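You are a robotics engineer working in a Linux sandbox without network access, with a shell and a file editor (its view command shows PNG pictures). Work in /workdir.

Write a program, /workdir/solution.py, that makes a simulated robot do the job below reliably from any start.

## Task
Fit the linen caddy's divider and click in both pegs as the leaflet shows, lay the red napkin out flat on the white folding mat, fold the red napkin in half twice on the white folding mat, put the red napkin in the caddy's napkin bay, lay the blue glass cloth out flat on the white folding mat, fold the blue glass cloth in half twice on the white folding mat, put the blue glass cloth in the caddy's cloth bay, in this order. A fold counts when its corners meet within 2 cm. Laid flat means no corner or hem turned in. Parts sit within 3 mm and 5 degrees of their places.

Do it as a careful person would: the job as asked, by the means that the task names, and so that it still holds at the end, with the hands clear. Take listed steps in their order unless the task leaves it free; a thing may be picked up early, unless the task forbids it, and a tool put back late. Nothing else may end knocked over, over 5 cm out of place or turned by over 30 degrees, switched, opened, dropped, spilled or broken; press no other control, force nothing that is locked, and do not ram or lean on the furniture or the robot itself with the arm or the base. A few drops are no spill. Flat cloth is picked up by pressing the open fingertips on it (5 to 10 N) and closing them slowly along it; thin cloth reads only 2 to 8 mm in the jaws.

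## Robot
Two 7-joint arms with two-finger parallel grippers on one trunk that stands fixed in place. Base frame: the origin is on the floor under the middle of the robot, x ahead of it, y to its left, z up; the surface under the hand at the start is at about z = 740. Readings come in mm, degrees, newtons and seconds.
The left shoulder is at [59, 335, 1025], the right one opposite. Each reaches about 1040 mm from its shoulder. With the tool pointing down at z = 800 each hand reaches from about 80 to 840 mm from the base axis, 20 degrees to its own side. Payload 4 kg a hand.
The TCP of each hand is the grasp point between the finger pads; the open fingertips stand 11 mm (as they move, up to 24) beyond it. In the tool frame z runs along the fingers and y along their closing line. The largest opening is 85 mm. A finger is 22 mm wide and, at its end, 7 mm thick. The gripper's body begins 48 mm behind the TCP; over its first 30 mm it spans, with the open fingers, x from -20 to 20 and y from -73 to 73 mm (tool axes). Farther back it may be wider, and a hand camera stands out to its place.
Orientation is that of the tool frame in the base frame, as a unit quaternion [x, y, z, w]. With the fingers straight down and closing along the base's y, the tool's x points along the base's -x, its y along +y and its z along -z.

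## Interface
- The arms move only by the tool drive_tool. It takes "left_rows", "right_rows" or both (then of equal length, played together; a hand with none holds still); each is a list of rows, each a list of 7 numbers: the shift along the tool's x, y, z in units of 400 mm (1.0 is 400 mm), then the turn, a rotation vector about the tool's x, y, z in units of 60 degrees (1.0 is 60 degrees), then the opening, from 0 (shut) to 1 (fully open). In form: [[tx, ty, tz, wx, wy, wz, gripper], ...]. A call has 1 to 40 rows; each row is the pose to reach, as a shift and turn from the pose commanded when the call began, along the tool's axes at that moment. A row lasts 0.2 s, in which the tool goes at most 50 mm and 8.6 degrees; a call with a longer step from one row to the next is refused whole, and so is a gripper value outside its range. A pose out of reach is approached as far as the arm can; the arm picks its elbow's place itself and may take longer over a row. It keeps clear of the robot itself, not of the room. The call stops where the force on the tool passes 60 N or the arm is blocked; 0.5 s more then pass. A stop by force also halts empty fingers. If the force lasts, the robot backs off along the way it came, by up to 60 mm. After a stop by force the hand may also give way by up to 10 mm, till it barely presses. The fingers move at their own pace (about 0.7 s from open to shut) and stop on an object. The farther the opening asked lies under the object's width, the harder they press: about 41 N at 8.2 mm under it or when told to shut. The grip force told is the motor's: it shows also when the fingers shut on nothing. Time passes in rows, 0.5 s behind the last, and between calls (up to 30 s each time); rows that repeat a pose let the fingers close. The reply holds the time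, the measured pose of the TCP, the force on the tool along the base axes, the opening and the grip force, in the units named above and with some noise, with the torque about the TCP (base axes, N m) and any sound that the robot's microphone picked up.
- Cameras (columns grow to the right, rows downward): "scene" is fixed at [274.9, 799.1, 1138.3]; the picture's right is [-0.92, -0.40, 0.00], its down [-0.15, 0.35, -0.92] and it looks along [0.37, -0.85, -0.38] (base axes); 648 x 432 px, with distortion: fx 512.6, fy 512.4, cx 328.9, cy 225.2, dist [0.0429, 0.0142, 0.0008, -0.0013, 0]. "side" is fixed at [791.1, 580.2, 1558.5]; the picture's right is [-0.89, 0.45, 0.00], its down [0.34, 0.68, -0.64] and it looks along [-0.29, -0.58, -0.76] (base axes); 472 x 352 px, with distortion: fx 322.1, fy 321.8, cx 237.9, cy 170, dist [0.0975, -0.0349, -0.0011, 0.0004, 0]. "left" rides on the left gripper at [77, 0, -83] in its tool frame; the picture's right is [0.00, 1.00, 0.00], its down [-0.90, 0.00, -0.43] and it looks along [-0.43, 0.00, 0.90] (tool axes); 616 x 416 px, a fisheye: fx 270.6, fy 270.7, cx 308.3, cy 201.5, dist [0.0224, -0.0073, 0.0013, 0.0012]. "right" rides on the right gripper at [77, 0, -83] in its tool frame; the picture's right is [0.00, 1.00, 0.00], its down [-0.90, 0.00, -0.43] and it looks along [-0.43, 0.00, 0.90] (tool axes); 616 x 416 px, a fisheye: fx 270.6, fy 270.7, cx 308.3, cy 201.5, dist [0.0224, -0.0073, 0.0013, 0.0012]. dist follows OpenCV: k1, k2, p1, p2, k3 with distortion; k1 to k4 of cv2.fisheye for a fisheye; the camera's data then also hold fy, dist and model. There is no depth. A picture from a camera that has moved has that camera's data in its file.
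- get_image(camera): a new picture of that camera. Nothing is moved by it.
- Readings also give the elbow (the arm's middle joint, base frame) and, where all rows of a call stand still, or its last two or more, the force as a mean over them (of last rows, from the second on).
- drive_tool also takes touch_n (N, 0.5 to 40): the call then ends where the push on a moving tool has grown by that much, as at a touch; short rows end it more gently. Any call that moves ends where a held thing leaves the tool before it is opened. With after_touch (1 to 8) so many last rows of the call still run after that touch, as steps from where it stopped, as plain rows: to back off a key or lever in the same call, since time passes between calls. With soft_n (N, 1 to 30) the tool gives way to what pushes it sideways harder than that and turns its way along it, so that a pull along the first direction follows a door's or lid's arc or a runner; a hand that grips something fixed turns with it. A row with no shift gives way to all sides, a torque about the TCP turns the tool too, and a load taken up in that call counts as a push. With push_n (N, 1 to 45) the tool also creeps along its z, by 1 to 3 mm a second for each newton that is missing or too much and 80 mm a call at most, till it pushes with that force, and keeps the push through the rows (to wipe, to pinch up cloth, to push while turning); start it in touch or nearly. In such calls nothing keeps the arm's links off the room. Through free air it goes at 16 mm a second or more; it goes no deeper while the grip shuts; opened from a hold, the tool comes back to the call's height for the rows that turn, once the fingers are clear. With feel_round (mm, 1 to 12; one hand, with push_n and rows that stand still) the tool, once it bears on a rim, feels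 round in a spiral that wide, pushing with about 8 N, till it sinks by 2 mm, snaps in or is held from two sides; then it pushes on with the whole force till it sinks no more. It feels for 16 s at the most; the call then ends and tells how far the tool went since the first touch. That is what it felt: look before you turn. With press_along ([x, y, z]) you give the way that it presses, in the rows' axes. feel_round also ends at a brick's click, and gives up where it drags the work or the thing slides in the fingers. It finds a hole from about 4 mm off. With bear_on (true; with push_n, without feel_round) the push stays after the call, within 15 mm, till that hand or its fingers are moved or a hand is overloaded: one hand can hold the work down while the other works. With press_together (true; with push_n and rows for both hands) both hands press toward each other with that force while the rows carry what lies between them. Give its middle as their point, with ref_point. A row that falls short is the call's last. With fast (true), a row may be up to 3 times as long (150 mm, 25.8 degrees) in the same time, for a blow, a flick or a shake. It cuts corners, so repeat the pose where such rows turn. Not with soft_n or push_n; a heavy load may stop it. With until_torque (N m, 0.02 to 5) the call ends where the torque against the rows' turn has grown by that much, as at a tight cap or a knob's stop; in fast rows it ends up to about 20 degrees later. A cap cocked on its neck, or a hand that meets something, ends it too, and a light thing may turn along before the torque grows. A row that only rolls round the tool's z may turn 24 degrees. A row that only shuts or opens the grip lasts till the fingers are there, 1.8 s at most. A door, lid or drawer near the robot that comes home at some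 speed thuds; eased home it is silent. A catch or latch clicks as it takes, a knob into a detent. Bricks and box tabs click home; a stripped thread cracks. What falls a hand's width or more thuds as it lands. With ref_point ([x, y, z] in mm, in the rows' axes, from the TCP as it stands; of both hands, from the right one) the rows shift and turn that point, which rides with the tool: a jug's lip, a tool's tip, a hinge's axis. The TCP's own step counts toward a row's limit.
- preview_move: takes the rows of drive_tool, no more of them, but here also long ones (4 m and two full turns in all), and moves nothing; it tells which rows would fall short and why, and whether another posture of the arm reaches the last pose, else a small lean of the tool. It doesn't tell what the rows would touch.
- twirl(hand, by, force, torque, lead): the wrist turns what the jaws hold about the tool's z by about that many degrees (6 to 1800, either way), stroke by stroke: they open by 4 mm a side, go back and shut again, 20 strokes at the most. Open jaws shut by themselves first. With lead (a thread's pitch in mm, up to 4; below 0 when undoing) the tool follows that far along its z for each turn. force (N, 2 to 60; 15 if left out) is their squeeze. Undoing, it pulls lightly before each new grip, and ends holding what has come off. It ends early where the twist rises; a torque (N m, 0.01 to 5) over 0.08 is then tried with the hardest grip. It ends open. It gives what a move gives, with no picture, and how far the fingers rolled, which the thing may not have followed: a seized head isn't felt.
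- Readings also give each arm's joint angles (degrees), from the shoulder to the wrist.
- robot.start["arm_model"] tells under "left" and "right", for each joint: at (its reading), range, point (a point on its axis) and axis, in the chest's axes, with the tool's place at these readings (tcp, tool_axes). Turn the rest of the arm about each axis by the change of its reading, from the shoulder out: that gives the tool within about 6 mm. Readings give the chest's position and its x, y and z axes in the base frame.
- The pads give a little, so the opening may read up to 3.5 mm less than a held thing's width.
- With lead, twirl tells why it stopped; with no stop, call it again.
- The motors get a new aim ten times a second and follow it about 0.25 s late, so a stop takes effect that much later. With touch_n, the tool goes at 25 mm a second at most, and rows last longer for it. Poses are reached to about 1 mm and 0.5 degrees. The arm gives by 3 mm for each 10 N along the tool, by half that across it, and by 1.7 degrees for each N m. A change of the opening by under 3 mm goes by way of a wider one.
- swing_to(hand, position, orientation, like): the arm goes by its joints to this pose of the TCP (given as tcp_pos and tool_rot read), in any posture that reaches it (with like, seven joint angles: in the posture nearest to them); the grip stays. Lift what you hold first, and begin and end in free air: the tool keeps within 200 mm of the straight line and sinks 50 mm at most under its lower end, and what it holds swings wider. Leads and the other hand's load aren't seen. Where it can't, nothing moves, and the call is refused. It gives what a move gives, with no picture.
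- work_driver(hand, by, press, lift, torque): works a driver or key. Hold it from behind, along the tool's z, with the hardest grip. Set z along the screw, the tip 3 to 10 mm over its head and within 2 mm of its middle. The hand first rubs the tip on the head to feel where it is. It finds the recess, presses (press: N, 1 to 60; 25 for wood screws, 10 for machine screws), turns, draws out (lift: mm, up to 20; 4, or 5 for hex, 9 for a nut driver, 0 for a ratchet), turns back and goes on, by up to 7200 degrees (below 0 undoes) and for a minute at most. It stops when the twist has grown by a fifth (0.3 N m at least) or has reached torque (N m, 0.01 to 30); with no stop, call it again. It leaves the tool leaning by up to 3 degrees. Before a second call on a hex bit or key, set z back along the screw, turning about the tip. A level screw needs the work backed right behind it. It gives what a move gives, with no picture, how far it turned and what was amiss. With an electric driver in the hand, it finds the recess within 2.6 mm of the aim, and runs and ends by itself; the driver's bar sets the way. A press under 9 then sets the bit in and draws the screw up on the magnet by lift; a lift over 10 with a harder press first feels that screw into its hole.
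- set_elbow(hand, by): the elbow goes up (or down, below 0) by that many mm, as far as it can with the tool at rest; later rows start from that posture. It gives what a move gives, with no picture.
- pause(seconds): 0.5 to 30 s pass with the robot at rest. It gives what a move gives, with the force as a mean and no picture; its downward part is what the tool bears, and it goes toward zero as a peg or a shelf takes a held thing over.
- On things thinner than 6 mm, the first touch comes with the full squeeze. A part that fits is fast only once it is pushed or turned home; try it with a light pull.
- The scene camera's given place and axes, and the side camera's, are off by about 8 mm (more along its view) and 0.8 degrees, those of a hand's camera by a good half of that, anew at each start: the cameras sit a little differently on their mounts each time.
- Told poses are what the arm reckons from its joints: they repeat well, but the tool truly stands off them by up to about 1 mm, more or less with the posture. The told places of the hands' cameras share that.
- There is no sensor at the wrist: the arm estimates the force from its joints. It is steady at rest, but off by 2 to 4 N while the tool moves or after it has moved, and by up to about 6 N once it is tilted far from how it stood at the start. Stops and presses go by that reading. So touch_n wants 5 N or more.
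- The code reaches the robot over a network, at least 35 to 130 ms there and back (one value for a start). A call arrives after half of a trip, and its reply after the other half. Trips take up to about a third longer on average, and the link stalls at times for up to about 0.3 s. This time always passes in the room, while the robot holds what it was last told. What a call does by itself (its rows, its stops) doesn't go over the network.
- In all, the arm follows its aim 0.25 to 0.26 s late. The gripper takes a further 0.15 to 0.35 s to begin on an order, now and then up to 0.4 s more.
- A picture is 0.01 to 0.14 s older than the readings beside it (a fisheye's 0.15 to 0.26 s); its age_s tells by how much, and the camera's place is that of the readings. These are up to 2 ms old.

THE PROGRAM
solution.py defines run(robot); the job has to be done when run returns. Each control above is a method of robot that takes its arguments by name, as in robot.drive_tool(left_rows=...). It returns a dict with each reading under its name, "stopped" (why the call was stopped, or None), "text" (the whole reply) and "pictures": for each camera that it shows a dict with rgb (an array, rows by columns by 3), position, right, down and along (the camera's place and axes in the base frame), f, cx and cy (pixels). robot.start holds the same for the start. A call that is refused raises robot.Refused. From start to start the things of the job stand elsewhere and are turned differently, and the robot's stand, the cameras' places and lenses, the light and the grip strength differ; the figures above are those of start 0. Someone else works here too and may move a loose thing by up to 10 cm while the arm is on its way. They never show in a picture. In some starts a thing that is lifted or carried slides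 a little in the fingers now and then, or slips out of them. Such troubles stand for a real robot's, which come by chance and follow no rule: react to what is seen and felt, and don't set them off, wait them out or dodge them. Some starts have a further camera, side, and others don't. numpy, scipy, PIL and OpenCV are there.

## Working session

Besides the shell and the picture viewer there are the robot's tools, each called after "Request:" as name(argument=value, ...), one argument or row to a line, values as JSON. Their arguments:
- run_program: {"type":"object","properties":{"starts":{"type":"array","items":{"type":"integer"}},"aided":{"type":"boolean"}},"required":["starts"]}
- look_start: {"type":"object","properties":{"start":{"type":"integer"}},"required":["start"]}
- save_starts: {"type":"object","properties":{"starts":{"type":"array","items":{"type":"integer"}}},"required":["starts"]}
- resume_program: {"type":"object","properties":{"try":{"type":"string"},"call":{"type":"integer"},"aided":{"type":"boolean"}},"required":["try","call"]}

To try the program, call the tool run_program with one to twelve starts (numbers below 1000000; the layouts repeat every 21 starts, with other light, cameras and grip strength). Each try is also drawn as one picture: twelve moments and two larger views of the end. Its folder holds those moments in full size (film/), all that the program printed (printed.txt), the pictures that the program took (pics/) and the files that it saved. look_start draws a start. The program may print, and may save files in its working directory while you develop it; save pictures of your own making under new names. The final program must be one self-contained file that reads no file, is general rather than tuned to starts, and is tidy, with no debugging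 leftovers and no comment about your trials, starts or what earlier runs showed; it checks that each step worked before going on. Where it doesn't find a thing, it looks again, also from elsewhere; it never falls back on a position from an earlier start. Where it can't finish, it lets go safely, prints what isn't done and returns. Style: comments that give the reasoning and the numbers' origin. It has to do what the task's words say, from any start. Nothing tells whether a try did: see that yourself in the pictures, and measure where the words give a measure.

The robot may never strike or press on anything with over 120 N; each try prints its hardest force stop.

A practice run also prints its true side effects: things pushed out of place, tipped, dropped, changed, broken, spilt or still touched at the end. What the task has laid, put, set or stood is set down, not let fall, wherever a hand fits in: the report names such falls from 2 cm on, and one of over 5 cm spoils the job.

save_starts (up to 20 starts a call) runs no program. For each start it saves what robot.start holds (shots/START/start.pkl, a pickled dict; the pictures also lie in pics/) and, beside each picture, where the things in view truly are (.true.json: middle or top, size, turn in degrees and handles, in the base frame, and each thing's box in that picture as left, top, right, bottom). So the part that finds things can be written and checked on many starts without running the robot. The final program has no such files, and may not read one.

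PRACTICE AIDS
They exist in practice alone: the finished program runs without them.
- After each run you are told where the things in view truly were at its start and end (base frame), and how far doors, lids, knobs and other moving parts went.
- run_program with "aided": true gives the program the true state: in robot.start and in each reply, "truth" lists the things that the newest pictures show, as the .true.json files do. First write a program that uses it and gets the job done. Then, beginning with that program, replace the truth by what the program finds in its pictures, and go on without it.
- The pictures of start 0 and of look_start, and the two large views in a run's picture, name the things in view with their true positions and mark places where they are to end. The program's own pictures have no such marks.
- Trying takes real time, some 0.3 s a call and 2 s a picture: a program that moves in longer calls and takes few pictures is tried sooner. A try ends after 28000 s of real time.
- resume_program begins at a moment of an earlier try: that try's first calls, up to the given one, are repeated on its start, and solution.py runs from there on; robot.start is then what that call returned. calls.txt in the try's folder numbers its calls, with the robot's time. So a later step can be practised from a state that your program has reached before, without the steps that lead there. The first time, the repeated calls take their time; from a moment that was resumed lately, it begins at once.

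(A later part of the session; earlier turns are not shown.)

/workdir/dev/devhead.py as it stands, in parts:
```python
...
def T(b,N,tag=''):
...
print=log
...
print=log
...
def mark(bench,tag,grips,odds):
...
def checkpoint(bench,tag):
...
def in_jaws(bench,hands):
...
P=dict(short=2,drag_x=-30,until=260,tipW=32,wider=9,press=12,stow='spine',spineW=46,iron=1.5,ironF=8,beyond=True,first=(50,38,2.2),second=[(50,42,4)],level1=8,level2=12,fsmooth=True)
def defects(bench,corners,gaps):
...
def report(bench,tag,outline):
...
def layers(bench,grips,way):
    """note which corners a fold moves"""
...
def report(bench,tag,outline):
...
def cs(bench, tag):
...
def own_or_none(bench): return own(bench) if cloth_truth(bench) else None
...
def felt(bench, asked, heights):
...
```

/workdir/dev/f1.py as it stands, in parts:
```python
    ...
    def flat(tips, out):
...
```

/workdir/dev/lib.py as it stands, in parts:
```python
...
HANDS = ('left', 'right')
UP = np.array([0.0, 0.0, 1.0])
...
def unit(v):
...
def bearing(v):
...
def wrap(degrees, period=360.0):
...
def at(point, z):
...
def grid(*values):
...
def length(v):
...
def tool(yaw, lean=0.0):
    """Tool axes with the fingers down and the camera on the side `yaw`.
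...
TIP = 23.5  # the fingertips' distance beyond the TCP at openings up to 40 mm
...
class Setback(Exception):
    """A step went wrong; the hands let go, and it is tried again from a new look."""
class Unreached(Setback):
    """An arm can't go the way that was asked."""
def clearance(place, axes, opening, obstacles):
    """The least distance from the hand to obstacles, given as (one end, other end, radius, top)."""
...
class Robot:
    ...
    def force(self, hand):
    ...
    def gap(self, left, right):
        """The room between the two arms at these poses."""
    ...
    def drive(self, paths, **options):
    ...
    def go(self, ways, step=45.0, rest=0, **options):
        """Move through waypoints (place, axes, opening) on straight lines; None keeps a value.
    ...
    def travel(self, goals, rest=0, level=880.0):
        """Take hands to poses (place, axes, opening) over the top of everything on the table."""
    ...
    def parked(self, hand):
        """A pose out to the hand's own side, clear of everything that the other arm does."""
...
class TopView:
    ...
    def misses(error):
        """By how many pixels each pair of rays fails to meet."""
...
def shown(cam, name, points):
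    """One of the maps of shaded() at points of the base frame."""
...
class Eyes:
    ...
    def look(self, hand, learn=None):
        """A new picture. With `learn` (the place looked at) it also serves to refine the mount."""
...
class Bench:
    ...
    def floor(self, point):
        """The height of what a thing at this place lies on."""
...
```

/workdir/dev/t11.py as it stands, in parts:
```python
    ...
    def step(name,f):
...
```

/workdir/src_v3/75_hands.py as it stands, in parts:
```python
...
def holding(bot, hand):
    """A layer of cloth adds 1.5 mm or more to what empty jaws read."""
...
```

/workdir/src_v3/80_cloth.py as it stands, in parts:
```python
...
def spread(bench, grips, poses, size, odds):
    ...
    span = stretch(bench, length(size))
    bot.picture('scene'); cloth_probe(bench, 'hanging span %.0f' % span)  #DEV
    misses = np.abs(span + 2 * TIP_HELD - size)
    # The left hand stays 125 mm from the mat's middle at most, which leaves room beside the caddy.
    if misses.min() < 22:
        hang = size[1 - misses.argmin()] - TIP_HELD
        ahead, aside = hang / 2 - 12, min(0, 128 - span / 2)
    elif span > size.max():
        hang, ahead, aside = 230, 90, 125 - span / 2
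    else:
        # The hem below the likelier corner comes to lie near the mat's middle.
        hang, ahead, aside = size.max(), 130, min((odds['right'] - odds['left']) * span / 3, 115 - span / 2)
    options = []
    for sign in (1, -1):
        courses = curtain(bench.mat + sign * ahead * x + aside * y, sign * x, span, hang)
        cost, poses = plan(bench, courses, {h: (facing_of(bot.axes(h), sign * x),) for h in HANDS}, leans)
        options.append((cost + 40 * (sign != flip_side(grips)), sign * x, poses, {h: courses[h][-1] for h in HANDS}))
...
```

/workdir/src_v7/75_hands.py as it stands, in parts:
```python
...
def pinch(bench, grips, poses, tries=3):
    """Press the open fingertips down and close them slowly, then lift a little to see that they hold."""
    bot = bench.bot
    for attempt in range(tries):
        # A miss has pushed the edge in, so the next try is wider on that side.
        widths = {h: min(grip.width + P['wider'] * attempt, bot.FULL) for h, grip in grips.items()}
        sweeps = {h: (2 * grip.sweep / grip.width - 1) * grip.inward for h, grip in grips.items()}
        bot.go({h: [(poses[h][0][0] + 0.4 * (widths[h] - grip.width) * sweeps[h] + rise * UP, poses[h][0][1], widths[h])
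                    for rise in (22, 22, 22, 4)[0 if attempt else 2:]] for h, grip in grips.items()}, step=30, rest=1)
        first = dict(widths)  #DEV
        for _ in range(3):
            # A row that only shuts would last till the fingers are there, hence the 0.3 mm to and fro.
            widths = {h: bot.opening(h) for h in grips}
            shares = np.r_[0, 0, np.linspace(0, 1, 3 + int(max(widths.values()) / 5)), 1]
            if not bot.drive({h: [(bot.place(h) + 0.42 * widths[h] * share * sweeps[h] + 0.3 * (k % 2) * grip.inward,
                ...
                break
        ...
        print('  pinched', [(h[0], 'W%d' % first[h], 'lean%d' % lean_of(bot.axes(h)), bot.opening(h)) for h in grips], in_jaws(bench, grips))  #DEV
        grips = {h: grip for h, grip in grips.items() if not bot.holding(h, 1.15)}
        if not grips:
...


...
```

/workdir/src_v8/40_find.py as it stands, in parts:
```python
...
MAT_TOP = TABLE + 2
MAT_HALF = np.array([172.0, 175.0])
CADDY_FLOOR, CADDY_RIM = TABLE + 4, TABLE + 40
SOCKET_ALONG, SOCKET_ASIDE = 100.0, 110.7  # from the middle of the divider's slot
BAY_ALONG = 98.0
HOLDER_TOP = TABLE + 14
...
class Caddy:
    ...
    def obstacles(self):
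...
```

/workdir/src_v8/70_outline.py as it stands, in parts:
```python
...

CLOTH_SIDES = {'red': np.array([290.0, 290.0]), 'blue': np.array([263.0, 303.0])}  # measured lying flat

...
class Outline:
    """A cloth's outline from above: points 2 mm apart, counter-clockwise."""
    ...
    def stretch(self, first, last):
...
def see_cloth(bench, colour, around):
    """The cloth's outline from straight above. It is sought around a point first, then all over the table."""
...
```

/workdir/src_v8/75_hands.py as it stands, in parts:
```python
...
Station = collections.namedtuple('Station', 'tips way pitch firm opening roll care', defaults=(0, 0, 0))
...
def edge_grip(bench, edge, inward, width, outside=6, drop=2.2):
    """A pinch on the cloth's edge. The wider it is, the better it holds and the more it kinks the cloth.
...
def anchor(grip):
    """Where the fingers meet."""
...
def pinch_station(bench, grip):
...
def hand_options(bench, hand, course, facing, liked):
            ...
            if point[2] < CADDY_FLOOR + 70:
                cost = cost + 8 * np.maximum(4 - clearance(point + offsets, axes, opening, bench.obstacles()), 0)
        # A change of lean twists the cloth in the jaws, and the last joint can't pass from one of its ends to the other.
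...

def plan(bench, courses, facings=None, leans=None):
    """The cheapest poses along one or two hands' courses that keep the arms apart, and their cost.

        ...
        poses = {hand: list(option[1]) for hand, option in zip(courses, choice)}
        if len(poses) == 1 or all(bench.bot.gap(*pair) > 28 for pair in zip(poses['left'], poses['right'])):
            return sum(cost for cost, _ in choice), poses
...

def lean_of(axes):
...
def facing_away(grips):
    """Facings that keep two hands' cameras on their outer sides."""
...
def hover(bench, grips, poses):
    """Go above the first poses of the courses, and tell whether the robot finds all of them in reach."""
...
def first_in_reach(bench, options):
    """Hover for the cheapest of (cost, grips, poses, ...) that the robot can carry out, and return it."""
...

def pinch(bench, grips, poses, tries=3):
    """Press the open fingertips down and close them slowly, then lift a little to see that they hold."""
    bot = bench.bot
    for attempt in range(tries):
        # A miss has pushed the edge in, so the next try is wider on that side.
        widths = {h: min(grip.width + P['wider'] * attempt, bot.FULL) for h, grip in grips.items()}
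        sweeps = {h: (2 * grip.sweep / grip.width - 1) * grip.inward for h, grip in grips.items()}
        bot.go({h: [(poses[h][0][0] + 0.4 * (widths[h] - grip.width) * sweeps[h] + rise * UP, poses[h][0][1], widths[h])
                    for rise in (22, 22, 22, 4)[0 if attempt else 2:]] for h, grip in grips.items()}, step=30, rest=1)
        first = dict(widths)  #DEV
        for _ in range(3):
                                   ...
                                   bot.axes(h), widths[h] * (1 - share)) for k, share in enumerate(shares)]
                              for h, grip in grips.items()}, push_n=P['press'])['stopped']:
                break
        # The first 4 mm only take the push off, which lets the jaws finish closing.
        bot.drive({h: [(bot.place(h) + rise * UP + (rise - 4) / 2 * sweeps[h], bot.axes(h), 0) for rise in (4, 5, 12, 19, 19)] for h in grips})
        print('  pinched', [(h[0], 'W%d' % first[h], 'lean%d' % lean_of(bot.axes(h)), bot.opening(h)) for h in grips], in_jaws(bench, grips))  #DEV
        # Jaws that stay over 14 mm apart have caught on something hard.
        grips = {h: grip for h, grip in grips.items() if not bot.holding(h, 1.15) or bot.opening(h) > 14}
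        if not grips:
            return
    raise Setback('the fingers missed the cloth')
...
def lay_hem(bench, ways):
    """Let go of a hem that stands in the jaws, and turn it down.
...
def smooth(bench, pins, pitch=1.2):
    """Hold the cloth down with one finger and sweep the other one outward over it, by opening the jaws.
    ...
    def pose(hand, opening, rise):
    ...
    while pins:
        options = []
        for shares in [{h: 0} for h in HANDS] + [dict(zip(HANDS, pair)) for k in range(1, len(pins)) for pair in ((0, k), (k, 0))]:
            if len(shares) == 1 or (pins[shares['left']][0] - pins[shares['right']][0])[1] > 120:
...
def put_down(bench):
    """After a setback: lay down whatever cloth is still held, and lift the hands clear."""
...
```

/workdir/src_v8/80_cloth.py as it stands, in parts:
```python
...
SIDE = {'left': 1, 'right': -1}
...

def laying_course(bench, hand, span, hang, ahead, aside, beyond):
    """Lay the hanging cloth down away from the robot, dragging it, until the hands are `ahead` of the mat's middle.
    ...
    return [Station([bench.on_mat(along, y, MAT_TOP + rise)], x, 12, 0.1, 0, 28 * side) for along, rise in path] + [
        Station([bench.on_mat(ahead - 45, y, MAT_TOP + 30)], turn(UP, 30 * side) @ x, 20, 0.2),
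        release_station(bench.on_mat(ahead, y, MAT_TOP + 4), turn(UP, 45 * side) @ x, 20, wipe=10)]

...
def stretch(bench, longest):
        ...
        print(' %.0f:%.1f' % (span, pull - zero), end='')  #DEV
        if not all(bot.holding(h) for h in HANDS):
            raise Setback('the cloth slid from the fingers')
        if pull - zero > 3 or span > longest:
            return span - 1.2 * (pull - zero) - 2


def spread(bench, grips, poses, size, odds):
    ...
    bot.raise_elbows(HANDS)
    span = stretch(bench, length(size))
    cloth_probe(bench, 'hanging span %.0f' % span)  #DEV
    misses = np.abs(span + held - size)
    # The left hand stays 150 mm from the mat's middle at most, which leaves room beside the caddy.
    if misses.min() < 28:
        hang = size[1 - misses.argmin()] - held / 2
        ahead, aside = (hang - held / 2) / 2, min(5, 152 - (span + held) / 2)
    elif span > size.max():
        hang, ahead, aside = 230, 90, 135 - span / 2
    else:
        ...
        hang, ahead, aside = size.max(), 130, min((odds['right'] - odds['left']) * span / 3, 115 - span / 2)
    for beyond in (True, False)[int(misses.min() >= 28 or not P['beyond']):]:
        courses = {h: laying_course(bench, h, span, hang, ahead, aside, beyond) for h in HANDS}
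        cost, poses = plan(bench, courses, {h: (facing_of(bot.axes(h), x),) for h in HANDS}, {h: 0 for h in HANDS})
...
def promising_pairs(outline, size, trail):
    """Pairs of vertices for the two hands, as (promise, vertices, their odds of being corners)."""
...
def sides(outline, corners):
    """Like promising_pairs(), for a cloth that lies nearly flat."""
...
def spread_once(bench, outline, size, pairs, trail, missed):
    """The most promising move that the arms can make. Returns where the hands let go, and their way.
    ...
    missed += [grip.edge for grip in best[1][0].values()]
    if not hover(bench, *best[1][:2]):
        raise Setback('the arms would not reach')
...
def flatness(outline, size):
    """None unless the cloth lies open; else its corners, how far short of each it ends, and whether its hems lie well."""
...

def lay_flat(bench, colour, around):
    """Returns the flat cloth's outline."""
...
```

View /workdir/view/a.png

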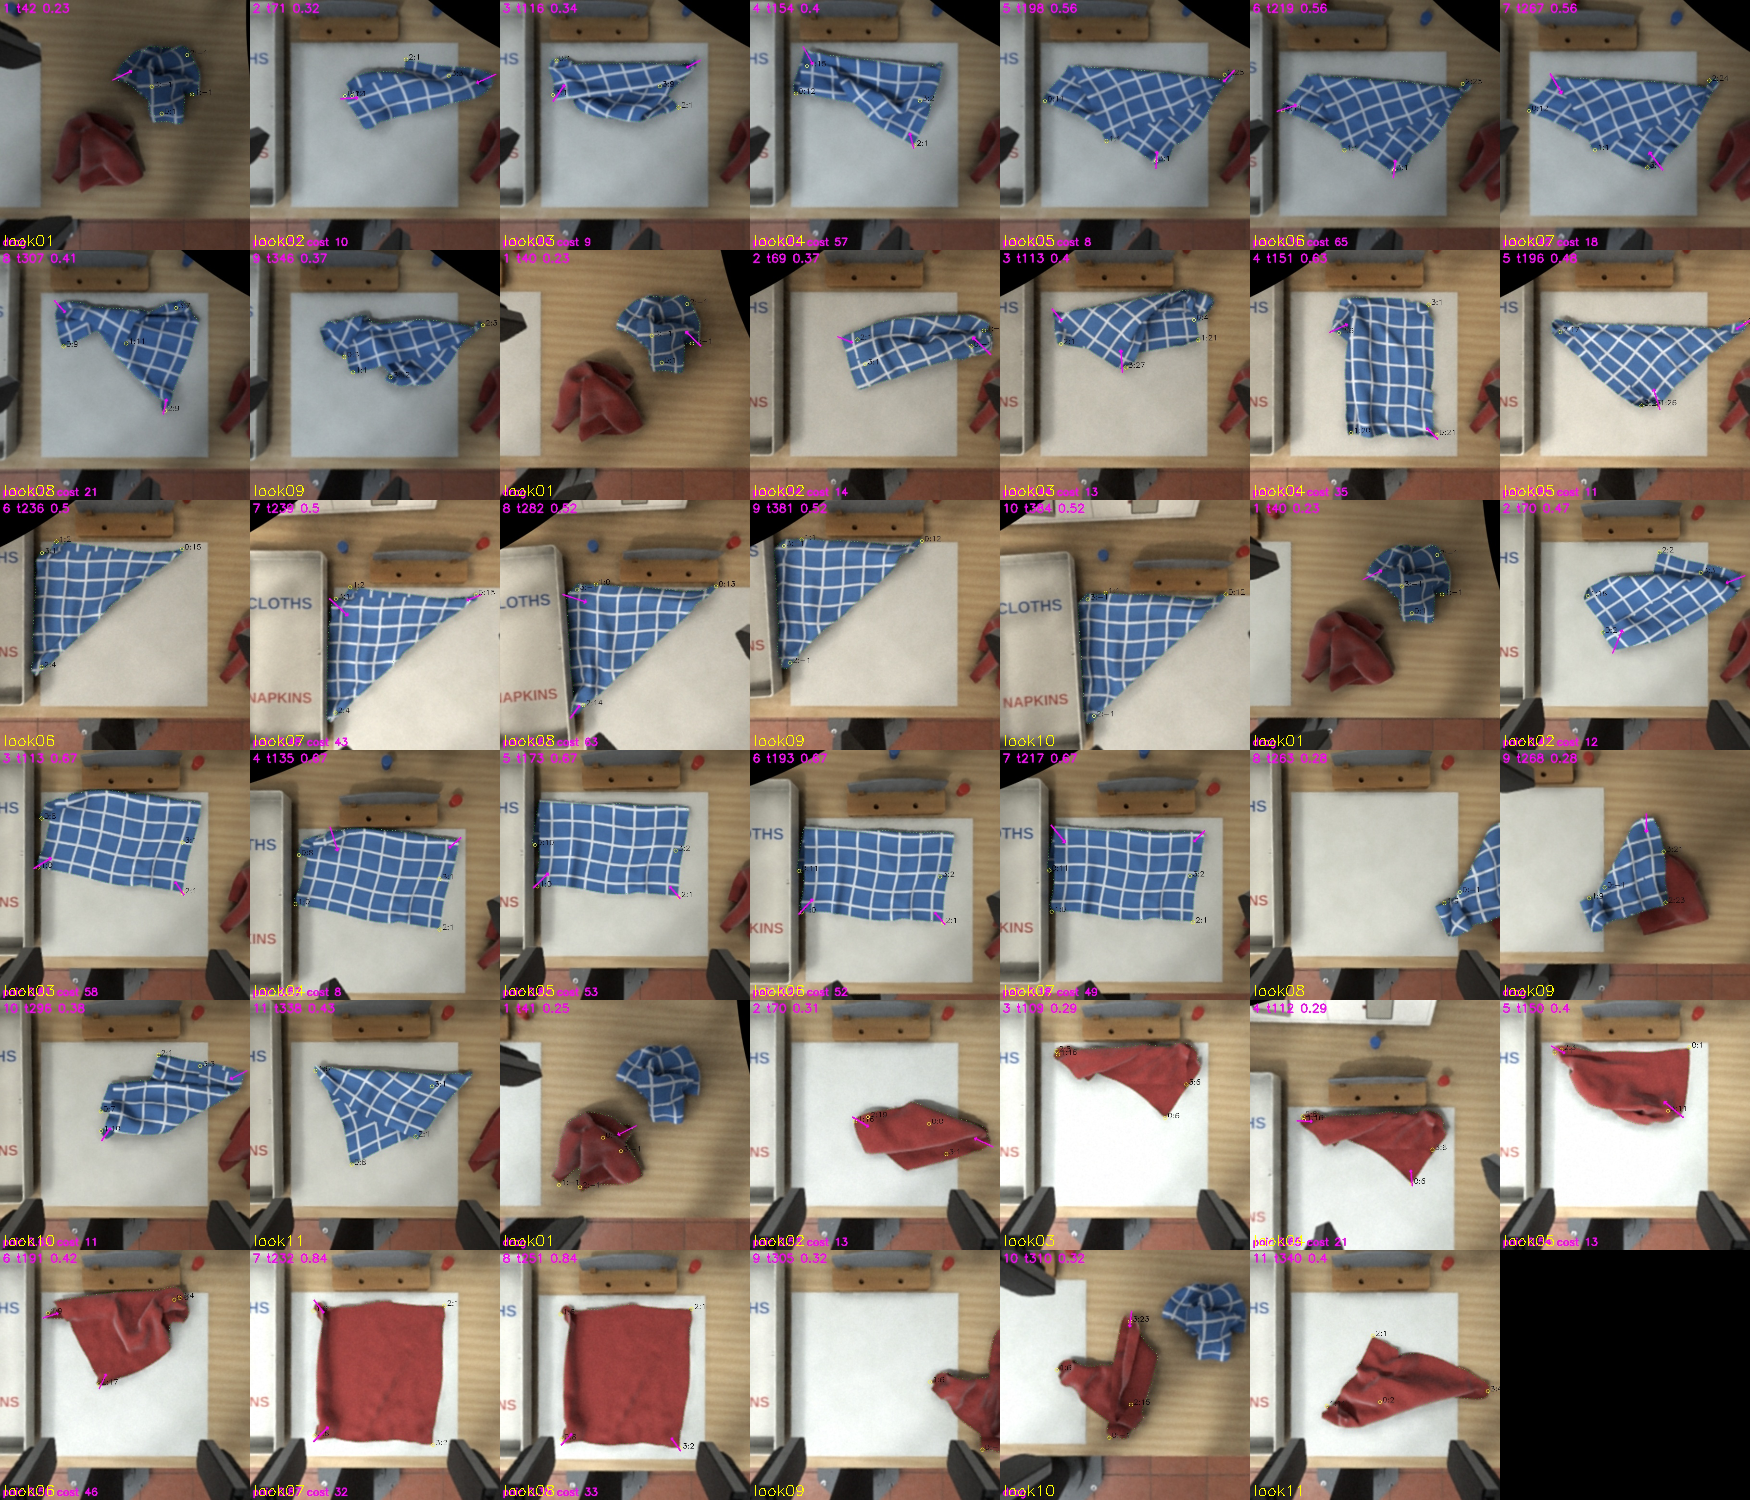

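```bash
cd /workdir; cp -r src src_v9
cat > src/78_touch.py <<'E'


# ---------------------------------------------------------------- fingertip work

LAYER = 1.2  # by so much each layer of cloth lifts a fingertip that presses with 6 N
FACE = grid(np.arange(-11, 12, 2), np.arange(-7, 8, 2), TIP)  # the end of the shut fingers, in the tool frame


def share_out(bench, regions, way):
    """Who works on each region (a list of points) with shut fingertips, and with which tool axes.

    Returns turns, each {hand: (index of the region, axes)}. Two hands work at once where they can."""
    def best(shares):
        cost, poses = min((plan(bench, {h: [Station(regions[k], closing, 0, 0.6, 2, 0, 0.02)] for h, k in shares.items()}, room=50)
                           for closing in (way, np.cross(UP, way))), key=lambda option: option[0])
        return cost, poses and {h: (k, poses[h][0][1]) for h, k in shares.items()}

    singles = [min((best({h: k}) for h in HANDS), key=lambda option: option[0]) for k in range(len(regions))]
    print('   share', [round(c) for c, _ in singles])  #DEV
    if max(cost for cost, _ in singles) > 150:
        raise Unreached('no fingertip gets there')
    options = [(sum(cost for cost, _ in singles) + 25, [turn for _, turn in singles])]
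    if len(regions) == 2 and length(np.array(regions[0])[:, None] - regions[1]).min() > 170:
        for order in itertools.permutations(range(2)):
            if (regions[order[0]][0] - regions[order[1]][0])[1] > -60:
                cost, together = best(dict(zip(HANDS, order)))
                options.append((cost, [together]))
    return min(options, key=lambda option: option[0])[1]


def touching(point, axes, inwards=()):
    """The TCP's place at which the shut fingertips stand on a point, or reach just up to it along some ways."""
    face = FACE @ axes.T
    low = face[face[:, 2] < face[:, 2].min() + LAYER / 2]
    reach = sum(inward * ((low - low.mean(0)) @ inward).max() for inward in inwards)
    return point - at(low.mean(0) + reach, face[:, 2].min())


def approach(bench, poses):
    """Bring shut fingertips 28 mm over where they will touch, above any standing tip. A hand without work is parked."""
    bot = bench.bot
    above = {h: (place + 28 * UP, axes, 0) for h, (place, axes) in poses.items()}
    if all(length(bot.place(h) - above[h][0]) < 110 and np.abs(bot.axes(h) - above[h][1]).max() < 0.1 for h in above):
        bot.go({h: [(at(bot.place(h), above[h][0][2]), None, 0), above[h]] for h in above}, step=32)
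    else:
        bot.travel({h: above.get(h) or bot.parked(h) for h in HANDS}, level=860, rest=1)


def lift_off(bench, hands):
    """The first millimetres go slowly: they take off the push, and with it the arm's sideways strain."""
    bot = bench.bot
    bot.drive({h: [(bot.place(h) + rise * UP, bot.axes(h), 0) for rise in (2, 4, 12, 28)] for h in hands})


def nudge(bench, shifts, way):
    """Press a fingertip on the cloth at each point and slide it by its shift.

    The pads grip cloth better than the mat does, and the mat better than cloth, so only the top layer follows."""
    bot = bench.bot
    for turn in share_out(bench, [[point, point + shift] for point, shift in shifts], way):
        poses = {h: (touching(shifts[k][0], axes), axes) for h, (k, axes) in turn.items()}
        approach(bench, poses)
        count = min(2 + int(max(length(shifts[k][1]) for k, _ in turn.values()) / 4), 30)
        before = own_or_none(bench)  #DEV
        bot.drive({h: [(poses[h][0] + rise * UP + share * shifts[k][1], axes, 0)
                       for rise, share in [(16, 0)] + [(7, share) for share in np.r_[[0] * 4, np.linspace(0, 1, count), 1]]]
                   for h, (k, axes) in turn.items()}, push_n=P['nudgeF'])
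        lift_off(bench, turn)
        moved(bench, before, [shifts[k][1] for k, _ in turn.values()])  #DEV


def feel(bench, regions, way, searches):
    """Run a search in each region and return their results.

    A search is a generator: it yields the arguments of touching() and is sent the height felt there."""
    bot, results = bench.bot, [None] * len(searches)
    for turn in share_out(bench, regions, way):
        asked = {h: next(searches[k]) for h, (k, _) in turn.items()}
        while asked:
            poses = {h: (touching(point, turn[h][1], inwards), turn[h][1]) for h, (point, inwards) in asked.items()}
            approach(bench, poses)
            bot.drive({h: [(place + rise * UP, axes, 0) for rise in [16] + [7] * 7] for h, (place, axes) in poses.items()}, push_n=6)
            if any(bot.force(h)[2] < 4.5 for h in poses):
                print('   (unsettled)', [bot.force(h)[2] for h in poses])  #DEV
                bot.drive({h: [bot.pose(h)] * 5 for h in poses}, push_n=6)
            heights = {h: bot.place(h)[2] - poses[h][0][2] for h in poses}
            felt(bench, asked, heights)  #DEV
            for hand, height in heights.items():
                try:
                    asked[hand] = searches[turn[hand][0]].send(height)
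                except StopIteration as end:
                    results[turn[hand][0]] = end.value
                    del asked[hand]
            if len(asked) < len(poses):
                lift_off(bench, poses)
    return results
E
cat > src/85_fold.py <<'E'


# ---------------------------------------------------------------- making corners meet
# A corner is named by its `ways`: the outward directions of its two edges, the fold's direction first.

def corner_of(outline, ways):
    """Where the outermost edges near a corner would meet."""
    corner = outline.box[np.argmax(outline.box @ sum(ways))]
    for _ in range(3):
        local = (outline.rim - corner) @ np.transpose(ways)
        corner = corner + sum(way * max(local[(np.abs(local[:, 1 - k] + 21) < 11) & (np.abs(local[:, k]) < 70), k], default=0)
                              for k, way in enumerate(ways))
    return corner


def bare_spot(bench, outline, corner):
    """The nearest place on the mat where a fingertip meets no cloth."""
    spots, rim = corner + grid(np.arange(-120, 121, 6), np.arange(-120, 121, 6), 0), outline.rim[:, :2].astype(np.float32)
    spots = spots[(np.abs((spots - bench.mat) @ bench.mat_axes)[:, :2] < MAT_HALF - 1).all(1)
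                  & (clearance(spots + TIP * UP, tool(0), 20, bench.obstacles()) > 8)]
    return min(spots, key=lambda spot: length(spot - corner) + 1e3 * (cv2.pointPolygonTest(rim, spot[:2].tolist(), True) > -18))


def shortfalls(corner, ways, layers, gauge, slack):
    """A search for feel(): by how much the innermost layer falls short of the outermost, along each way.

    Pictures don't show the layers of a plain cloth, but a fingertip counts them. `gauge` is a point
    and the number of layers there. Returns None if all layers come within `slack` of the corner."""
    full = (yield gauge[0], []) + (layers - gauge[1] - 0.45) * LAYER
    if (yield corner - slack * sum(ways), -np.array(ways)) > full:
        return None
    found = []
    for way, other in (ways, ways[::-1]):
        for depth in (8, 15, 22, 30, 40, 52):
            if (yield corner - depth * way - (found[0] + 20 if found else 28) * other, [-way]) > full:
                break
        else:
            raise Setback('a layer lies far from its corner')
        # A layer shows once the fingertip is 2 mm on it, and its edge lies somewhere in the last step.
        found.append(depth - 5.5)
    return np.array(found)


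def align(bench, colour, bases, layers, slack, rounds):
    """Slide the top layer until it meets the others at some corners, given as (lowest layer's corner, ways).

    Returns the outline and, for each corner, what shortfalls() found last."""
    for attempt in range(rounds + 1):
        outline = see_cloth(bench, colour, bases[0][0] - 70 * sum(bases[0][1]) if len(bases) == 1 else (bases[0][0] + bases[1][0]) / 2)
        report(bench, 'ONCE' if layers == 2 else 'TWICE', outline)  #DEV
        corners = [(at(corner_of(outline, ways), bench.floor(base - 50 * sum(ways))), ways) for base, ways in bases]
        gauges = [(corner - 50 * sum(ways), layers) if corner[2] == CADDY_FLOOR else (bare_spot(bench, outline, corner), 0)
                  for corner, ways in corners]
        found = feel(bench, [[corner - 4 * sum(ways), gauge[0], corner - 35 * sum(ways)] for (corner, ways), gauge in zip(corners, gauges)],
                     bases[0][1][0], [shortfalls(*corner, layers, gauge, slack) for corner, gauge in zip(corners, gauges)])
        shifts, tips = [], []
        for (base, ways), (corner, _), short in zip(bases, corners, found):
            print('  layers', layers, 'over', (np.array(ways) @ (corner - base)).round(), 'short', short)  #DEV
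            if short is None:
                continue
            # The top layer is the outermost one if the outline has grown past the lowest layer's corner.
            over = np.clip(np.array(ways) @ (corner - base), 0, short)
            outer = over > short / 2
            if short.max() < 5:
                tips.append((corner - 55 * unit(sum(ways)), unit(sum(ways))))
            else:
                shift = np.where(outer, -short, short) if layers == 2 else np.where(outer, -over, short - over)
                shifts.append((corner - (26 + short * ~outer) @ np.array(ways), shift * (short > 5) @ np.array(ways)))
        if attempt == rounds or not shifts + tips:
            return outline, found
        # Where both edges meet and the corner doesn't, its tip is turned in.
        smooth(bench, tips)
        if shifts:
            nudge(bench, shifts, bases[0][1][0])


def align_four(bench, colour, base):
    """Bring the four corners of the twice folded cloth together. Returns the outline and how far they are apart."""
    corner, ways = base
    outline, (short,) = align(bench, colour, [base], 4, 13, P['trial'])
    for _ in range(P['peels']):
        if short is None or length(short) < 15:
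            break
        # To get at the third layer, the fourth is slid back from it and returned afterwards.
        spot, back = at(corner_of(outline, ways) - (short + 20) @ np.array(ways), corner[2]), -(44 + min(short[0], 20)) * ways[0] - 10 * ways[1]
        print(' PEEL')  #DEV
        nudge(bench, [(spot, back)], ways[0])
        align(bench, colour, [base], 3, 11, 2)
        nudge(bench, [(spot + 0.9 * back, -0.9 * back)], ways[0])
        outline, (short,) = align(bench, colour, [base], 4, 13, 2)
    return outline, 0 if short is None else length(short)


# ---------------------------------------------------------------- folding

HEM = 21.0  # so much of a pinched hem stands upright in the jaws


def hem_grip(bench, outline, corner, beside, along, width, outside, drop):
    """A pinch on the edge between two corners, `along` mm from the first."""
    way = unit(beside - corner)
    inward = np.cross(UP, way) * np.sign(np.cross(UP, way) @ (outline.middle - corner))
    offsets = outline.rim - corner - along * way
    # The outer finger has to clear whatever sticks out most across its width.
    near = (length(np.cross(offsets, inward)) < 12) & (length(offsets) < 40)
    edge = corner + along * way + min(offsets[near] @ inward, default=0) * inward
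    grips = [edge_grip(bench, edge, inward, width - spare, outside - spare, drop) for spare in (0, 2, 4)]
    return next((grip for grip in grips if grip.sweep == grip.width), grips[0])


def mirrored(grip, moved, goals, standing):
    """Where the fingertips of a pinch belong once the edge `moved` lies on the edge `goals`, and their way there.

    Both edges are pairs of corners, and it is the first ones that have to meet."""
    old, new = unit(moved[1] - moved[0]), unit(goals[1] - goals[0])
    mirror = np.outer(new, old) + np.outer(np.cross(new, UP), np.cross(UP, old))
    return goals[0] + mirror @ (grip.edge + standing * grip.inward - moved[0]), -mirror @ grip.inward


def folding_course(bench, grip, end, way):
    start, swing = at(anchor(grip), MAT_TOP), wrap(bearing(way) - bearing(grip.inward))
    # The arc stays a tenth inside the half circle about the crease, so the lower half isn't lifted.
    arc = [Station([start + (end - start) * s + np.sin(np.pi * s) ** 0.8 * 0.45 * length(end - start) * UP],
                   turn(UP, s * swing) @ grip.inward, -3, 0.29) for s in np.arange(1, 8) / 8]
    return [pinch_station(bench, grip)] + arc + [Station([end, end + 24 * way], way, -3, 0.6, 14)]


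def end_of(corners, way, first):
    """The two corners that lie farthest along a way; of these the one farthest along `first` leads."""
    return sorted(sorted(corners, key=lambda corner: corner @ way)[2:], key=lambda corner: -corner @ first)


def halved(outline, way):
    """The outline that a fold along this way should leave."""
    moved, goals = (end_of(outline.corners()[0], sign * way, np.cross(UP, way)) for sign in (-1, 1))
    ring = goals + [(goals[k] + moved[k]) / 2 for k in (1, 0)]
    return Outline(np.concatenate([np.linspace(ring[k - 1], ring[k], 100, endpoint=False) for k in range(4)]), True)


def fold_options(bench, outline, way, opened=None):
    """The ways to share a fold between the hands, as (cost, grips, poses, ways at the end).

    For the second fold, `opened` points from the first crease to the open side; that side's grip comes first."""
    first, second = np.cross(UP, way) if opened is None else opened, opened is not None
    moved, goals = (end_of(outline.corners()[0], sign * way, first) for sign in (-1, 1))
    grips = [hem_grip(bench, outline, *moved[::order], *values) for order, values in zip((1, -1), P['second'] if second else [P['first']] * 2)]
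    if second:
        # The hands are too wide to stand upright this close. Beside the crease, one layer brings the other along.
        grips[1] = grips[1]._replace(care=0.02)
    ends, ways = zip(*(mirrored(grip, moved[::order], goals[::order], P['stand2'] if second else P['stand1']) for grip, order in zip(grips, (1, -1))))
    # The hem between the hands doesn't stretch.
    excess = unit(ends[1] - ends[0]) * max(length(ends[1] - ends[0]) - length(anchor(grips[1]) - anchor(grips[0])) - 2, 0)
    ends = np.array(ends) + np.outer((0, -1) if second else (0.5, -0.5), excess)
    courses = [folding_course(bench, grip, at(end, MAT_TOP + (P['level2'] if second else P['level1'])), along) for grip, end, along in zip(grips, ends, ways)]
    options = []
    for hands in itertools.permutations(HANDS):
        taken = dict(zip(hands, grips))
        if (taken['left'].edge - taken['right'].edge)[1] > -60:
            cost, poses = plan(bench, dict(zip(hands, courses)), facing_away(taken) if second else None)
            # A fold needs the whole sweep, to catch every layer and to keep the cloth in its place.
            options.append((cost + 30 * sum(grip.sweep < grip.width for grip in grips), taken, poses, dict(zip(hands, ways))))
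    return options


def fold(bench, colour, outline, way, opened=None):
    """Carry one edge over to the other. If a layer stays behind, the edge is laid back and the result is False."""
    bot, options = bench.bot, fold_options(bench, outline, way, opened)
    print('  fold options', [(np.round(o[0]).item(), ''.join(h[0] for h in o[1])) for o in options], round(bearing(way)))  #DEV
    _, grips, poses, ways = first_in_reach(bench, options)
    mark(bench, 'fold', list(grips.values()), [g.sweep for g in grips.values()])  #DEV
    layers(bench, grips, way)  #DEV
    pinch(bench, grips, poses, P['press'] if opened is None else P['press2'])
    passed = 1
    if opened is not None:
        (hand, grip), passed = next(iter(grips.items())), 3
        bot.go({h: poses[h][1:passed] for h in grips}, step=25, rest=2)
        place = grip.edge + grid(np.arange(8, 41, 4), np.arange(-8, 13, 4)) @ np.array([grip.inward, -opened])
        cam = bench.eyes.look(hand)
        seen = shown(cam, colour, place)
        print('  left behind? %.2f of %d' % ((seen > 0.5).mean(), np.isfinite(seen).sum()), in_jaws(bench, grips))  #DEV
        cv2.imwrite('behind%03d.jpg' % bot.state['time_s'], cam['rgb'][..., ::-1])  #DEV
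        if (seen > 0.5).mean() > 0.25:
            bot.go({h: [poses[h][1], (poses[h][0][0] + (HEM + grip.outside - grip.width / 2) * grip.inward + 8 * UP, poses[h][0][1], None)]
                    for h, grip in grips.items()}, step=25, rest=1)
            lay_hem(bench, {h: -grip.inward for h, grip in grips.items()})
            return False
    bot.go({h: poses[h][passed:] for h in grips}, step=25, rest=1)
    print('  over pitch %s lean %s' % ([round(np.degrees(np.arcsin(-bot.axes(h)[:, 2] @ ways[h]))) for h in grips], [round(lean_of(bot.axes(h))) for h in grips]), in_jaws(bench, grips))  #DEV
    lay_hem(bench, ways)
    cs(bench, 'laid')  #DEV
    return True


def fold_ways(bench, outline):
    """The directions of the two folds that the arms find easiest."""
    x, y = bench.mat_axes.T[:2]

    def cost(first, second):
        options = fold_options(bench, outline, first), fold_options(bench, halved(outline, first), second, first)
        # Beside the caddy there is little room for the fingers. With the last crease toward it, the cloth goes in without a turn.
        return sum(min(option[0] for option in each) for each in options) + 40 * (first @ y > 0.5) + 15 * abs(second @ x)
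    return min(((x, -y), (-x, -y), (-y, x), (-y, -x), (y, x)), key=lambda ways: cost(*ways))


def fold_twice(bench, colour, outline):
    """Returns the folded cloth's outline, the ways of its open corner and how far the corners are apart there."""
    first, second = fold_ways(bench, outline)
    bases = [(corner_of(outline, ways), ways) for ways in ((first, second), (first, -second))]
    fold(bench, colour, outline, first)
    for _ in range(3):
        outline, found = align(bench, colour, bases, 2, 9, 3)
        checkpoint(bench, 'once')  #DEV
        if any(short is not None and length(short) > 20 for short in found) or outline.area > 0.6 * CLOTH_SIDES[colour].prod():
            raise Setback("the corners of the first fold don't meet")
        bases = [(corner_of(outline, ways), ways) for _, ways in bases]
        if fold(bench, colour, outline, second, first):
            break
    else:
        raise Setback('the fingers catch only one layer')
    ways = second, first
    if P['closed']:
        align(bench, colour, [(corner_of(outline, (second, -first)), (second, -first))], 4, 18, 1)
    outline, apart = align_four(bench, colour, (at(bases[0][0], MAT_TOP), ways))
    return outline, ways, apart
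E
cat > src/88_stow.py <<'E'


# ---------------------------------------------------------------- into the bay

def stowing_course(bench, colour, grip, hang, aside):
    """Lift the folded cloth by its last crease, and draw it over the bay's near wall so that it trails flat.

    `hang` is its length below the fingertips."""
    caddy, start = bench.caddy, at(anchor(grip), MAT_TOP)
    # Stations are told along the pinch's inward way, which points back from the way that the cloth goes.
    swing, bay = wrap(bearing(-caddy.y) - bearing(grip.inward)), caddy.bay(colour) + aside * caddy.x
    above = bay - 150 * caddy.y + (hang + 30) * UP
    lifted = start + 45 * grip.inward + (hang + 30) * UP
    course = [pinch_station(bench, grip), Station([start + 12 * grip.inward + 70 * UP], grip.inward, -20, 0.29)]
    course += [Station([lifted + share * (above - lifted)], turn(UP, share * swing) @ grip.inward, -15, 0.29) for share in (0, 0.33, 0.67, 1)]
    # The crease stands 21 mm tall in the jaws, and it should fall 10 mm short of the far wall.
    end = BAY_HALF - 10 - HEM - 3
    return course + [Station([bay + along * caddy.y + rise * UP], -caddy.y, -pitch, 0.6, opening)
                     for along, rise, pitch, opening in ((-110, hang + 8, 15, 0), (-40, hang - 15, 15, 0), (10, 65, 15, 0), (end, 35, 8, 0), (end, 13, 8, 16))]


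def stow(bench, colour, outline, ways):
    """Put the folded cloth in its bay. Returns the ways of its open corner there."""
    bot, caddy = bench.bot, bench.caddy
    crease = end_of(outline.corners()[0], -ways[0], ways[1])
    depth = np.ptp(outline.rim @ ways[0])
    grip = hem_grip(bench, outline, *crease, 0.45 * length(crease[1] - crease[0]), 50, 7, 5)._replace(care=0.05)
    side = caddy.x * np.sign(np.cross(ways[0], ways[1])[2])
    # The open corner gets the most room, so that a fingertip fits beside it.
    closed = (grip.edge - outline.rim @ np.outer(ways[1], ways[1])).dot(ways[1]).max()
    aside = (closed + 9 - BAY_HALF) * (side @ caddy.x)
    options = []
    for hand in HANDS:
        cost, poses = plan(bench, {hand: stowing_course(bench, colour, grip, depth - 20, aside)})
        options.append((cost, {hand: grip}, poses))
    print('  stow options', [round(o[0]) for o in options], 'aside %.0f' % aside)  #DEV
    _, grips, poses = first_in_reach(bench, options)
    mark(bench, 'stow', [grip], [grip.sweep])  #DEV
    hand, = grips
    pinch(bench, grips, poses, 8)
    bot.go({hand: poses[hand][1:6]}, step=28, rest=4)
    cs(bench, 'hanging')  #DEV
    bot.go({hand: poses[hand][6:]}, step=20, rest=2)
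    cs(bench, 'down')  #DEV
    bot.drive({hand: [(bot.place(hand) - back * bot.axes(hand)[:, 2], bot.axes(hand), 16) for back in (0, 0.3, 0, 0.3, 4, 12, 24, 40, 70)]})
    return -caddy.y, side
E
python3 - <<'E'
import re
def sub(f,a,b):
    s=open(f).read(); assert a in s,(f,a); open(f,'w').write(s.replace(a,b))
sub('src/40_find.py',"BAY_ALONG = 98.0","BAY_ALONG, BAY_HALF = 98.0, 92.0")
sub('src/70_outline.py',"{'red': np.array([290.0, 290.0]), 'blue': np.array([263.0, 303.0])}  # measured lying flat","{'red': np.array([290.0, 290.0]), 'blue': np.array([263.0, 303.0])}  # as they lie when laid out\nTAUT_SIDES = {'red': np.array([297.0, 297.0]), 'blue': np.array([275.0, 310.0])}  # and when drawn straight")
h='src/75_hands.py'
sub(h,"cost = cost + 8 * np.maximum(4 - clearance(point + offsets, axes, opening, bench.obstacles()), 0)","cost = cost + np.interp(clearance(point + offsets, axes, opening, bench.obstacles()), (-40, 1, 6), (1500, 25, 0))")
sub(h,"def plan(bench, courses, facings=None, leans=None):","def plan(bench, courses, facings=None, leans=None, room=28):")
sub(h,"bench.bot.gap(*pair) > 28","bench.bot.gap(*pair) > room")
sub(h,"def pinch(bench, grips, poses, tries=3):","def pinch(bench, grips, poses, press=12):")
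sub(h,"""    for attempt in range(tries):
        # A miss has pushed the edge in, so the next try is wider on that side.
        widths = {h: min(grip.width + P['wider'] * attempt, bot.FULL) for h, grip in grips.items()}
        sweeps = {h: (2 * grip.sweep / grip.width - 1) * grip.inward for h, grip in grips.items()}
        bot.go({h: [(poses[h][0][0] + 0.4 * (widths[h] - grip.width) * sweeps[h] + rise * UP, poses[h][0][1], widths[h])
                    for rise in (22, 22, 22, 4)[0 if attempt else 2:]] for h, grip in grips.items()}, step=30, rest=1)
""","""    for attempt in range(3):
        # A miss has pushed the edge in, so the next try is wider on that side.
        widths = {h: grip.width + 9 * attempt for h, grip in grips.items()}
        sweeps = {h: (2 * grip.sweep / grip.width - 1) * grip.inward for h, grip in grips.items()}
        starts = {h: (poses[h][0][0] + 3.6 * attempt * sweeps[h], poses[h][0][1], widths[h]) for h in grips}
        if attempt and any(clearance(*start, bench.obstacles()) < 1 for start in starts.values()):
            break
        bot.go({h: [(place + rise * UP, axes, width) for rise in (22, 22, 22, 4)[0 if attempt else 2:]]
                for h, (place, axes, width) in starts.items()}, step=30, rest=1)
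""")
sub(h,"push_n=P['press'])['stopped']:\n                break\n","push_n=press)['stopped']:\n                break\n")
sub(h,"""        # The first 4 mm only take the push off, which lets the jaws finish closing.
        bot.drive({h: [(bot.place(h) + rise * UP + (rise - 4) / 2 * sweeps[h], bot.axes(h), 0) for rise in (4, 5, 12, 19, 19)] for h in grips})
""","""        # The first 4 mm only take the push off, which lets the jaws finish closing.
        bot.drive({h: [(bot.place(h) + rise * UP, bot.axes(h), 0) for rise in (4, 4.3, 4)] for h in grips})
        if any(bot.opening(h) > 20 for h in grips):
            bot.go({h: [(None, None, widths[h]), (bot.place(h) + 60 * UP, None, None)] for h in grips})
            raise Setback('the fingers caught on something hard')
        bot.drive({h: [(bot.place(h) + rise * UP + rise / 2 * sweeps[h], bot.axes(h), 0) for rise in (8, 15, 15)] for h in grips})
""")
sub(h,"""        # Jaws that stay over 14 mm apart have caught on something hard.
        grips = {h: grip for h, grip in grips.items() if not bot.holding(h, 1.15) or bot.opening(h) > 14}""","""        grips = {h: grip for h, grip in grips.items() if not bot.holding(h, 1.15)}""")
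sub(h,"""        options = []
        for shares in""","""        options = []
        for shares in""")
c='src/80_cloth.py'
sub(c,"def laying_course(bench, hand, span, hang, ahead, aside, beyond):","def laying_course(bench, hand, span, hang, ahead, aside, beyond, splay=45):")
sub(c,"turn(UP, 30 * side) @ x, 20, 0.2),","turn(UP, 0.67 * splay * side) @ x, 20, 0.2),")
sub(c,"turn(UP, 45 * side) @ x, 20, wipe=10)]","turn(UP, splay * side) @ x, 20, wipe=10)]")
sub(c,"""        if not all(bot.holding(h) for h in HANDS):
            raise Setback('the cloth slid from the fingers')
        if pull - zero > 3 or span > longest:
            return span - 1.2 * (pull - zero) - 2
""","""        if span > longest or not all(bot.holding(h) for h in HANDS):
            bot.go({h: [(bot.place(h) - SIDE[h] * max(span / 2 - 85, 0) * across, None, None)] for h in HANDS})
            raise Setback('the cloth slid from the fingers')
        if pull - zero > 3:
            return span - 1.2 * (pull - zero) - 2
""")
sub(c,"span = stretch(bench, length(size))","span = stretch(bench, length(size) + 10)")
sub(c,"""    # The left hand stays 150 mm from the mat's middle at most, which leaves room beside the caddy.
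    if misses.min() < 28:
        hang = size[1 - misses.argmin()] - held / 2
        ahead, aside = (hang - held / 2) / 2, min(5, 152 - (span + held) / 2)
""","""    # The cloth is laid toward the mat's right edge, which leaves the fingers room beside the caddy.
    if misses.min() < 28:
        hang = size[1 - misses.argmin()] - held / 2
        ahead, aside = (hang - held / 2) / 2, (span + held) / 2 - 160
""")
sub(c,"hang, ahead, aside = 230, 90, 135 - span / 2","hang, ahead, aside = 230, 90, 125 - span / 2")
sub(c,"""    for beyond in (True, False)[int(misses.min() >= 28 or not P['beyond']):]:
        courses = {h: laying_course(bench, h, span, hang, ahead, aside, beyond) for h in HANDS}""","""    for beyond, splay in itertools.product((True, False)[int(misses.min() >= 28):], (45, 0)):
        courses = {h: laying_course(bench, h, span, hang, ahead, aside, beyond, splay) for h in HANDS}""")
sub(c,"""    if not hover(bench, *best[1][:2]):""","""    # How the cloth is laid down is settled once it hangs.
    if not hover(bench, best[1][0], {h: poses[:6] for h, poses in best[1][1].items()}):""")
s=open(c).read()
s=s[:s.index('def lay_flat')]+'''def square_up(bench, colour, corners):
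    """The two nudges that do most to draw a flat cloth into a rectangle on the mat; none if it is one."""
    local = ((corners - bench.mat) @ bench.mat_axes)[:, :2]
    quarters = np.sign(local - local.mean(0))
    half = min((TAUT_SIDES[colour][::order] / 2 for order in (1, -1)), key=lambda half: np.abs(local - local.mean(0) - quarters * half).sum())
    # Around the cloth, 17 mm of mat are wanted for the outer finger of a pinch.
    play = np.maximum(MAT_HALF - half - 17, 0) + 2
    shifts = np.c_[np.clip(local.mean(0), -play, play) + quarters * half - local, np.zeros(4)] @ bench.mat_axes.T
    print('  square_up', shifts[:, :2].round().astype(int).tolist())  #DEV
    if length(shifts).max() < 7:
        return []
    # Limp cloth follows a pull, whereas a push only wrinkles it.
    outward = unit(corners - corners.mean(0))
    need = 0.5 * length(shifts) + (shifts * outward).sum(1)
    return [(at(corners[k] - 45 * outward[k], MAT_TOP), shifts[k]) for k in np.argsort(-need)[:2]]


def lay_flat(bench, colour, around):
    """Returns the flat cloth's outline."""
    size, trail, missed, smoothed, squared = CLOTH_SIDES[colour], None, [], 0, 0
    for _ in range(ROUNDS):
        outline = see_cloth(bench, colour, around)
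        around = outline.middle
        corners, gaps, even = flatness(outline, size) or (None, None, False)
        defects(bench, corners, gaps)  #DEV
        if bench.bot.state['time_s'] > P['until'] + (corners is not None) * 80: break  #DEV
        try:
            if corners is not None:
                # A tip that is turned in falls 12 mm or more short of its corner, one that stands up about 9.
                blunt = gaps > (4, 8, 11)[min(smoothed, 2)]
                pulls = square_up(bench, colour, corners)
                on_mat = np.all(np.abs((corners - bench.mat) @ bench.mat_axes)[:, :2] < MAT_HALF + 3)
                if blunt.any() and smoothed < 3 and (on_mat or squared >= 2):
                    outward = unit(corners - corners.mean(0))
                    smooth(bench, [(corners[k] - max(62, 2 * gaps[k] + 10) * outward[k], outward[k]) for k in np.flatnonzero(blunt)])
                    smoothed += 1
                    continue
                if pulls and squared < 4 + 2 * (not on_mat) and (smoothed < 3 or not blunt.any()):
                    nudge(bench, pulls, bench.mat_axes[:, 0])
                    squared += 1
                    continue
                if even and on_mat and gaps.max() < 11:
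                    return outline
            pairs = promising_pairs(outline, size, trail) if corners is None else sides(outline, corners)
            trail = spread_once(bench, outline, size, pairs, trail, missed)
            around, missed, smoothed, squared = bench.mat, [], 0, 0
        except Setback as trouble:
            print('Laying out the %s cloth: %s.' % (colour, trouble))
            if any(bench.bot.tips(h)[2] > CADDY_RIM + 30 and bench.bot.asked[h] == 0 for h in HANDS):
                trail, missed, around = None, [], bench.mat
            smoothed, squared = smoothed + 1, squared + 1
            put_down(bench)
    raise Setback("the %s cloth won't lie flat" % colour)
'''
open(c,'w').write(s)
E
cat >> dev/devhead.py <<'E'
ROUNDS=30
P.update(first=(20,40,10,2.2),second=[(22,41,7,3.3),(18,42,8,3.6)],stand1=23,stand2=17,level1=6,level2=9,press=12,press2=15,trial=1,peels=1,closed=1,until=330)
E
cat dev/fake.py dev/t15.py
```

```text
"""A kinematic stand-in for the robot: checks that the planning code runs, and the poses' slack."""
import sys,pickle; sys.path.insert(0,'/workdir/dev')
import numpy as np, lib
from lib import *
from truths import truth as true_things
print=lib.print=lib._print
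VERB=[True]
class Api:
    Refused=KeyError
    def __init__(s,start):
        s.start=pickle.load(open('/workdir/shots/%d/start.pkl'%start,'rb')); s.st=dict(s.start); s.worst=(1e9,1e9); s.bot=None
    def drive_tool(s,left_rows=None,right_rows=None,**k):
        P={}
        for h,rows in (('left',left_rows),('right',right_rows)):
            p,R=np.array(s.st[h+'_tcp_pos']),Rotation.from_quat(s.st[h+'_tool_rot']).as_matrix()
            if rows is None: P[h]=[(p,R)]*40; continue
            P[h]=[(p+R@np.array(r[:3])*400,R@Rotation.from_rotvec(np.radians(np.array(r[3:6])*60)).as_matrix()) for r in rows]
            s.st[h+'_tcp_pos']=P[h][-1][0].tolist(); s.st[h+'_tool_rot']=Rotation.from_matrix(P[h][-1][1]).as_quat().tolist(); s.st[h+'_opening']=max(rows[-1][6]*85,2)
        sl=min(s.bot.arm[h].slack(*q) for h in P for q in P[h]); g=min(s.bot.gap(a,b) for a,b in zip(P['left'],P['right']))
        if sl<-10 and VERB[0]:
            import traceback
            h,k=min(((h,k) for h in P for k in range(len(P[h]))),key=lambda a:s.bot.arm[a[0]].slack(*P[a[0]][a[1]]))
            y,l=yaw_and_lean(P[h][k][1]); print('   slack',round(sl),h,k,len(P[h]),P[h][k][0].round(),round(y),l[:2].round(),[f.name+':%d'%f.lineno for f in traceback.extract_stack()[-5:-2]],s.bot.arm[h].posture(*P[h][k]).round())
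        s.worst=(min(s.worst[0],sl),min(s.worst[1],g)); s.st['time_s']+=0.5+0.2*len(left_rows or right_rows)
        return dict(s.st,stopped=None)
    def preview_move(s,**k): return dict(text='every row is in reach')
    def pause(s,seconds): return dict(s.st,stopped=None)
def fake(start):
    api=Api(start); b=Bench(api); api.bot=b.bot; t=true_things(start)
    b.mat=np.array(t['white folding mat']['top']); b.mat_axes=np.eye(3)
    b.caddy=Caddy(b.mat+[-61,399.2,38],b.mat+[139,399.2,38]); h=b.mat+[207,0,0]
    b.holder=[(h-[0,75,0],h+[0,75,0],35,HOLDER_TOP)]; b.colour='red'
    b.bot.raise_elbows=lambda hands:False; b.bot.wound=lambda h:False; home(b); return b,api
def home(b):
    api=b.bot.api
    for h,pose in (('left',b.bot.parked('left')),('right',b.bot.viewing('right',b.mat,330))):
        api.st[h+'_tcp_pos']=pose[0].tolist(); api.st[h+'_tool_rot']=Rotation.from_matrix(pose[1]).as_quat().tolist()
    b.bot.state.update(api.st); api.worst=(1e9,1e9)
def rect(b,x0,x1,y0,y1):
    c=[b.on_mat(*p,744) for p in ((x0,y0),(x1,y0),(x1,y1),(x0,y1))]
    return Outline(np.concatenate([np.linspace(c[k-1],c[k],100,endpoint=False) for k in range(4)]),True)

lib.mark=lambda *a:print('MOVE',a[1])
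lib.stretch=lambda b,l:length(b.bot.tips('left')-b.bot.tips('right'))
from fake import *
lib.cs=lambda *a:0; lib.snap=lambda *a:0; lib.in_jaws=lambda *a:''; lib.layers=lambda *a:0
exec(open('/workdir/dev/f3.py').read(),lib.__dict__); exec(open('/workdir/dev/f4.py').read(),lib.__dict__)
b,api=fake(13); o=rect(b,-141,138,-75,75); X,Y=np.eye(3)[:2]
ops=list(lib.second_options(b,o,-X,-Y)); print([(q[0],q[5]) for q in ops])
for h,p in ops[0][2].items() if ops[0][2] else ops[1][2].items(): print(h,[(q[0].round().tolist(),round(lean_of(q[1]))) for q in p[:4]])
lib.fold_again(b,ops); print(api.worst)
```

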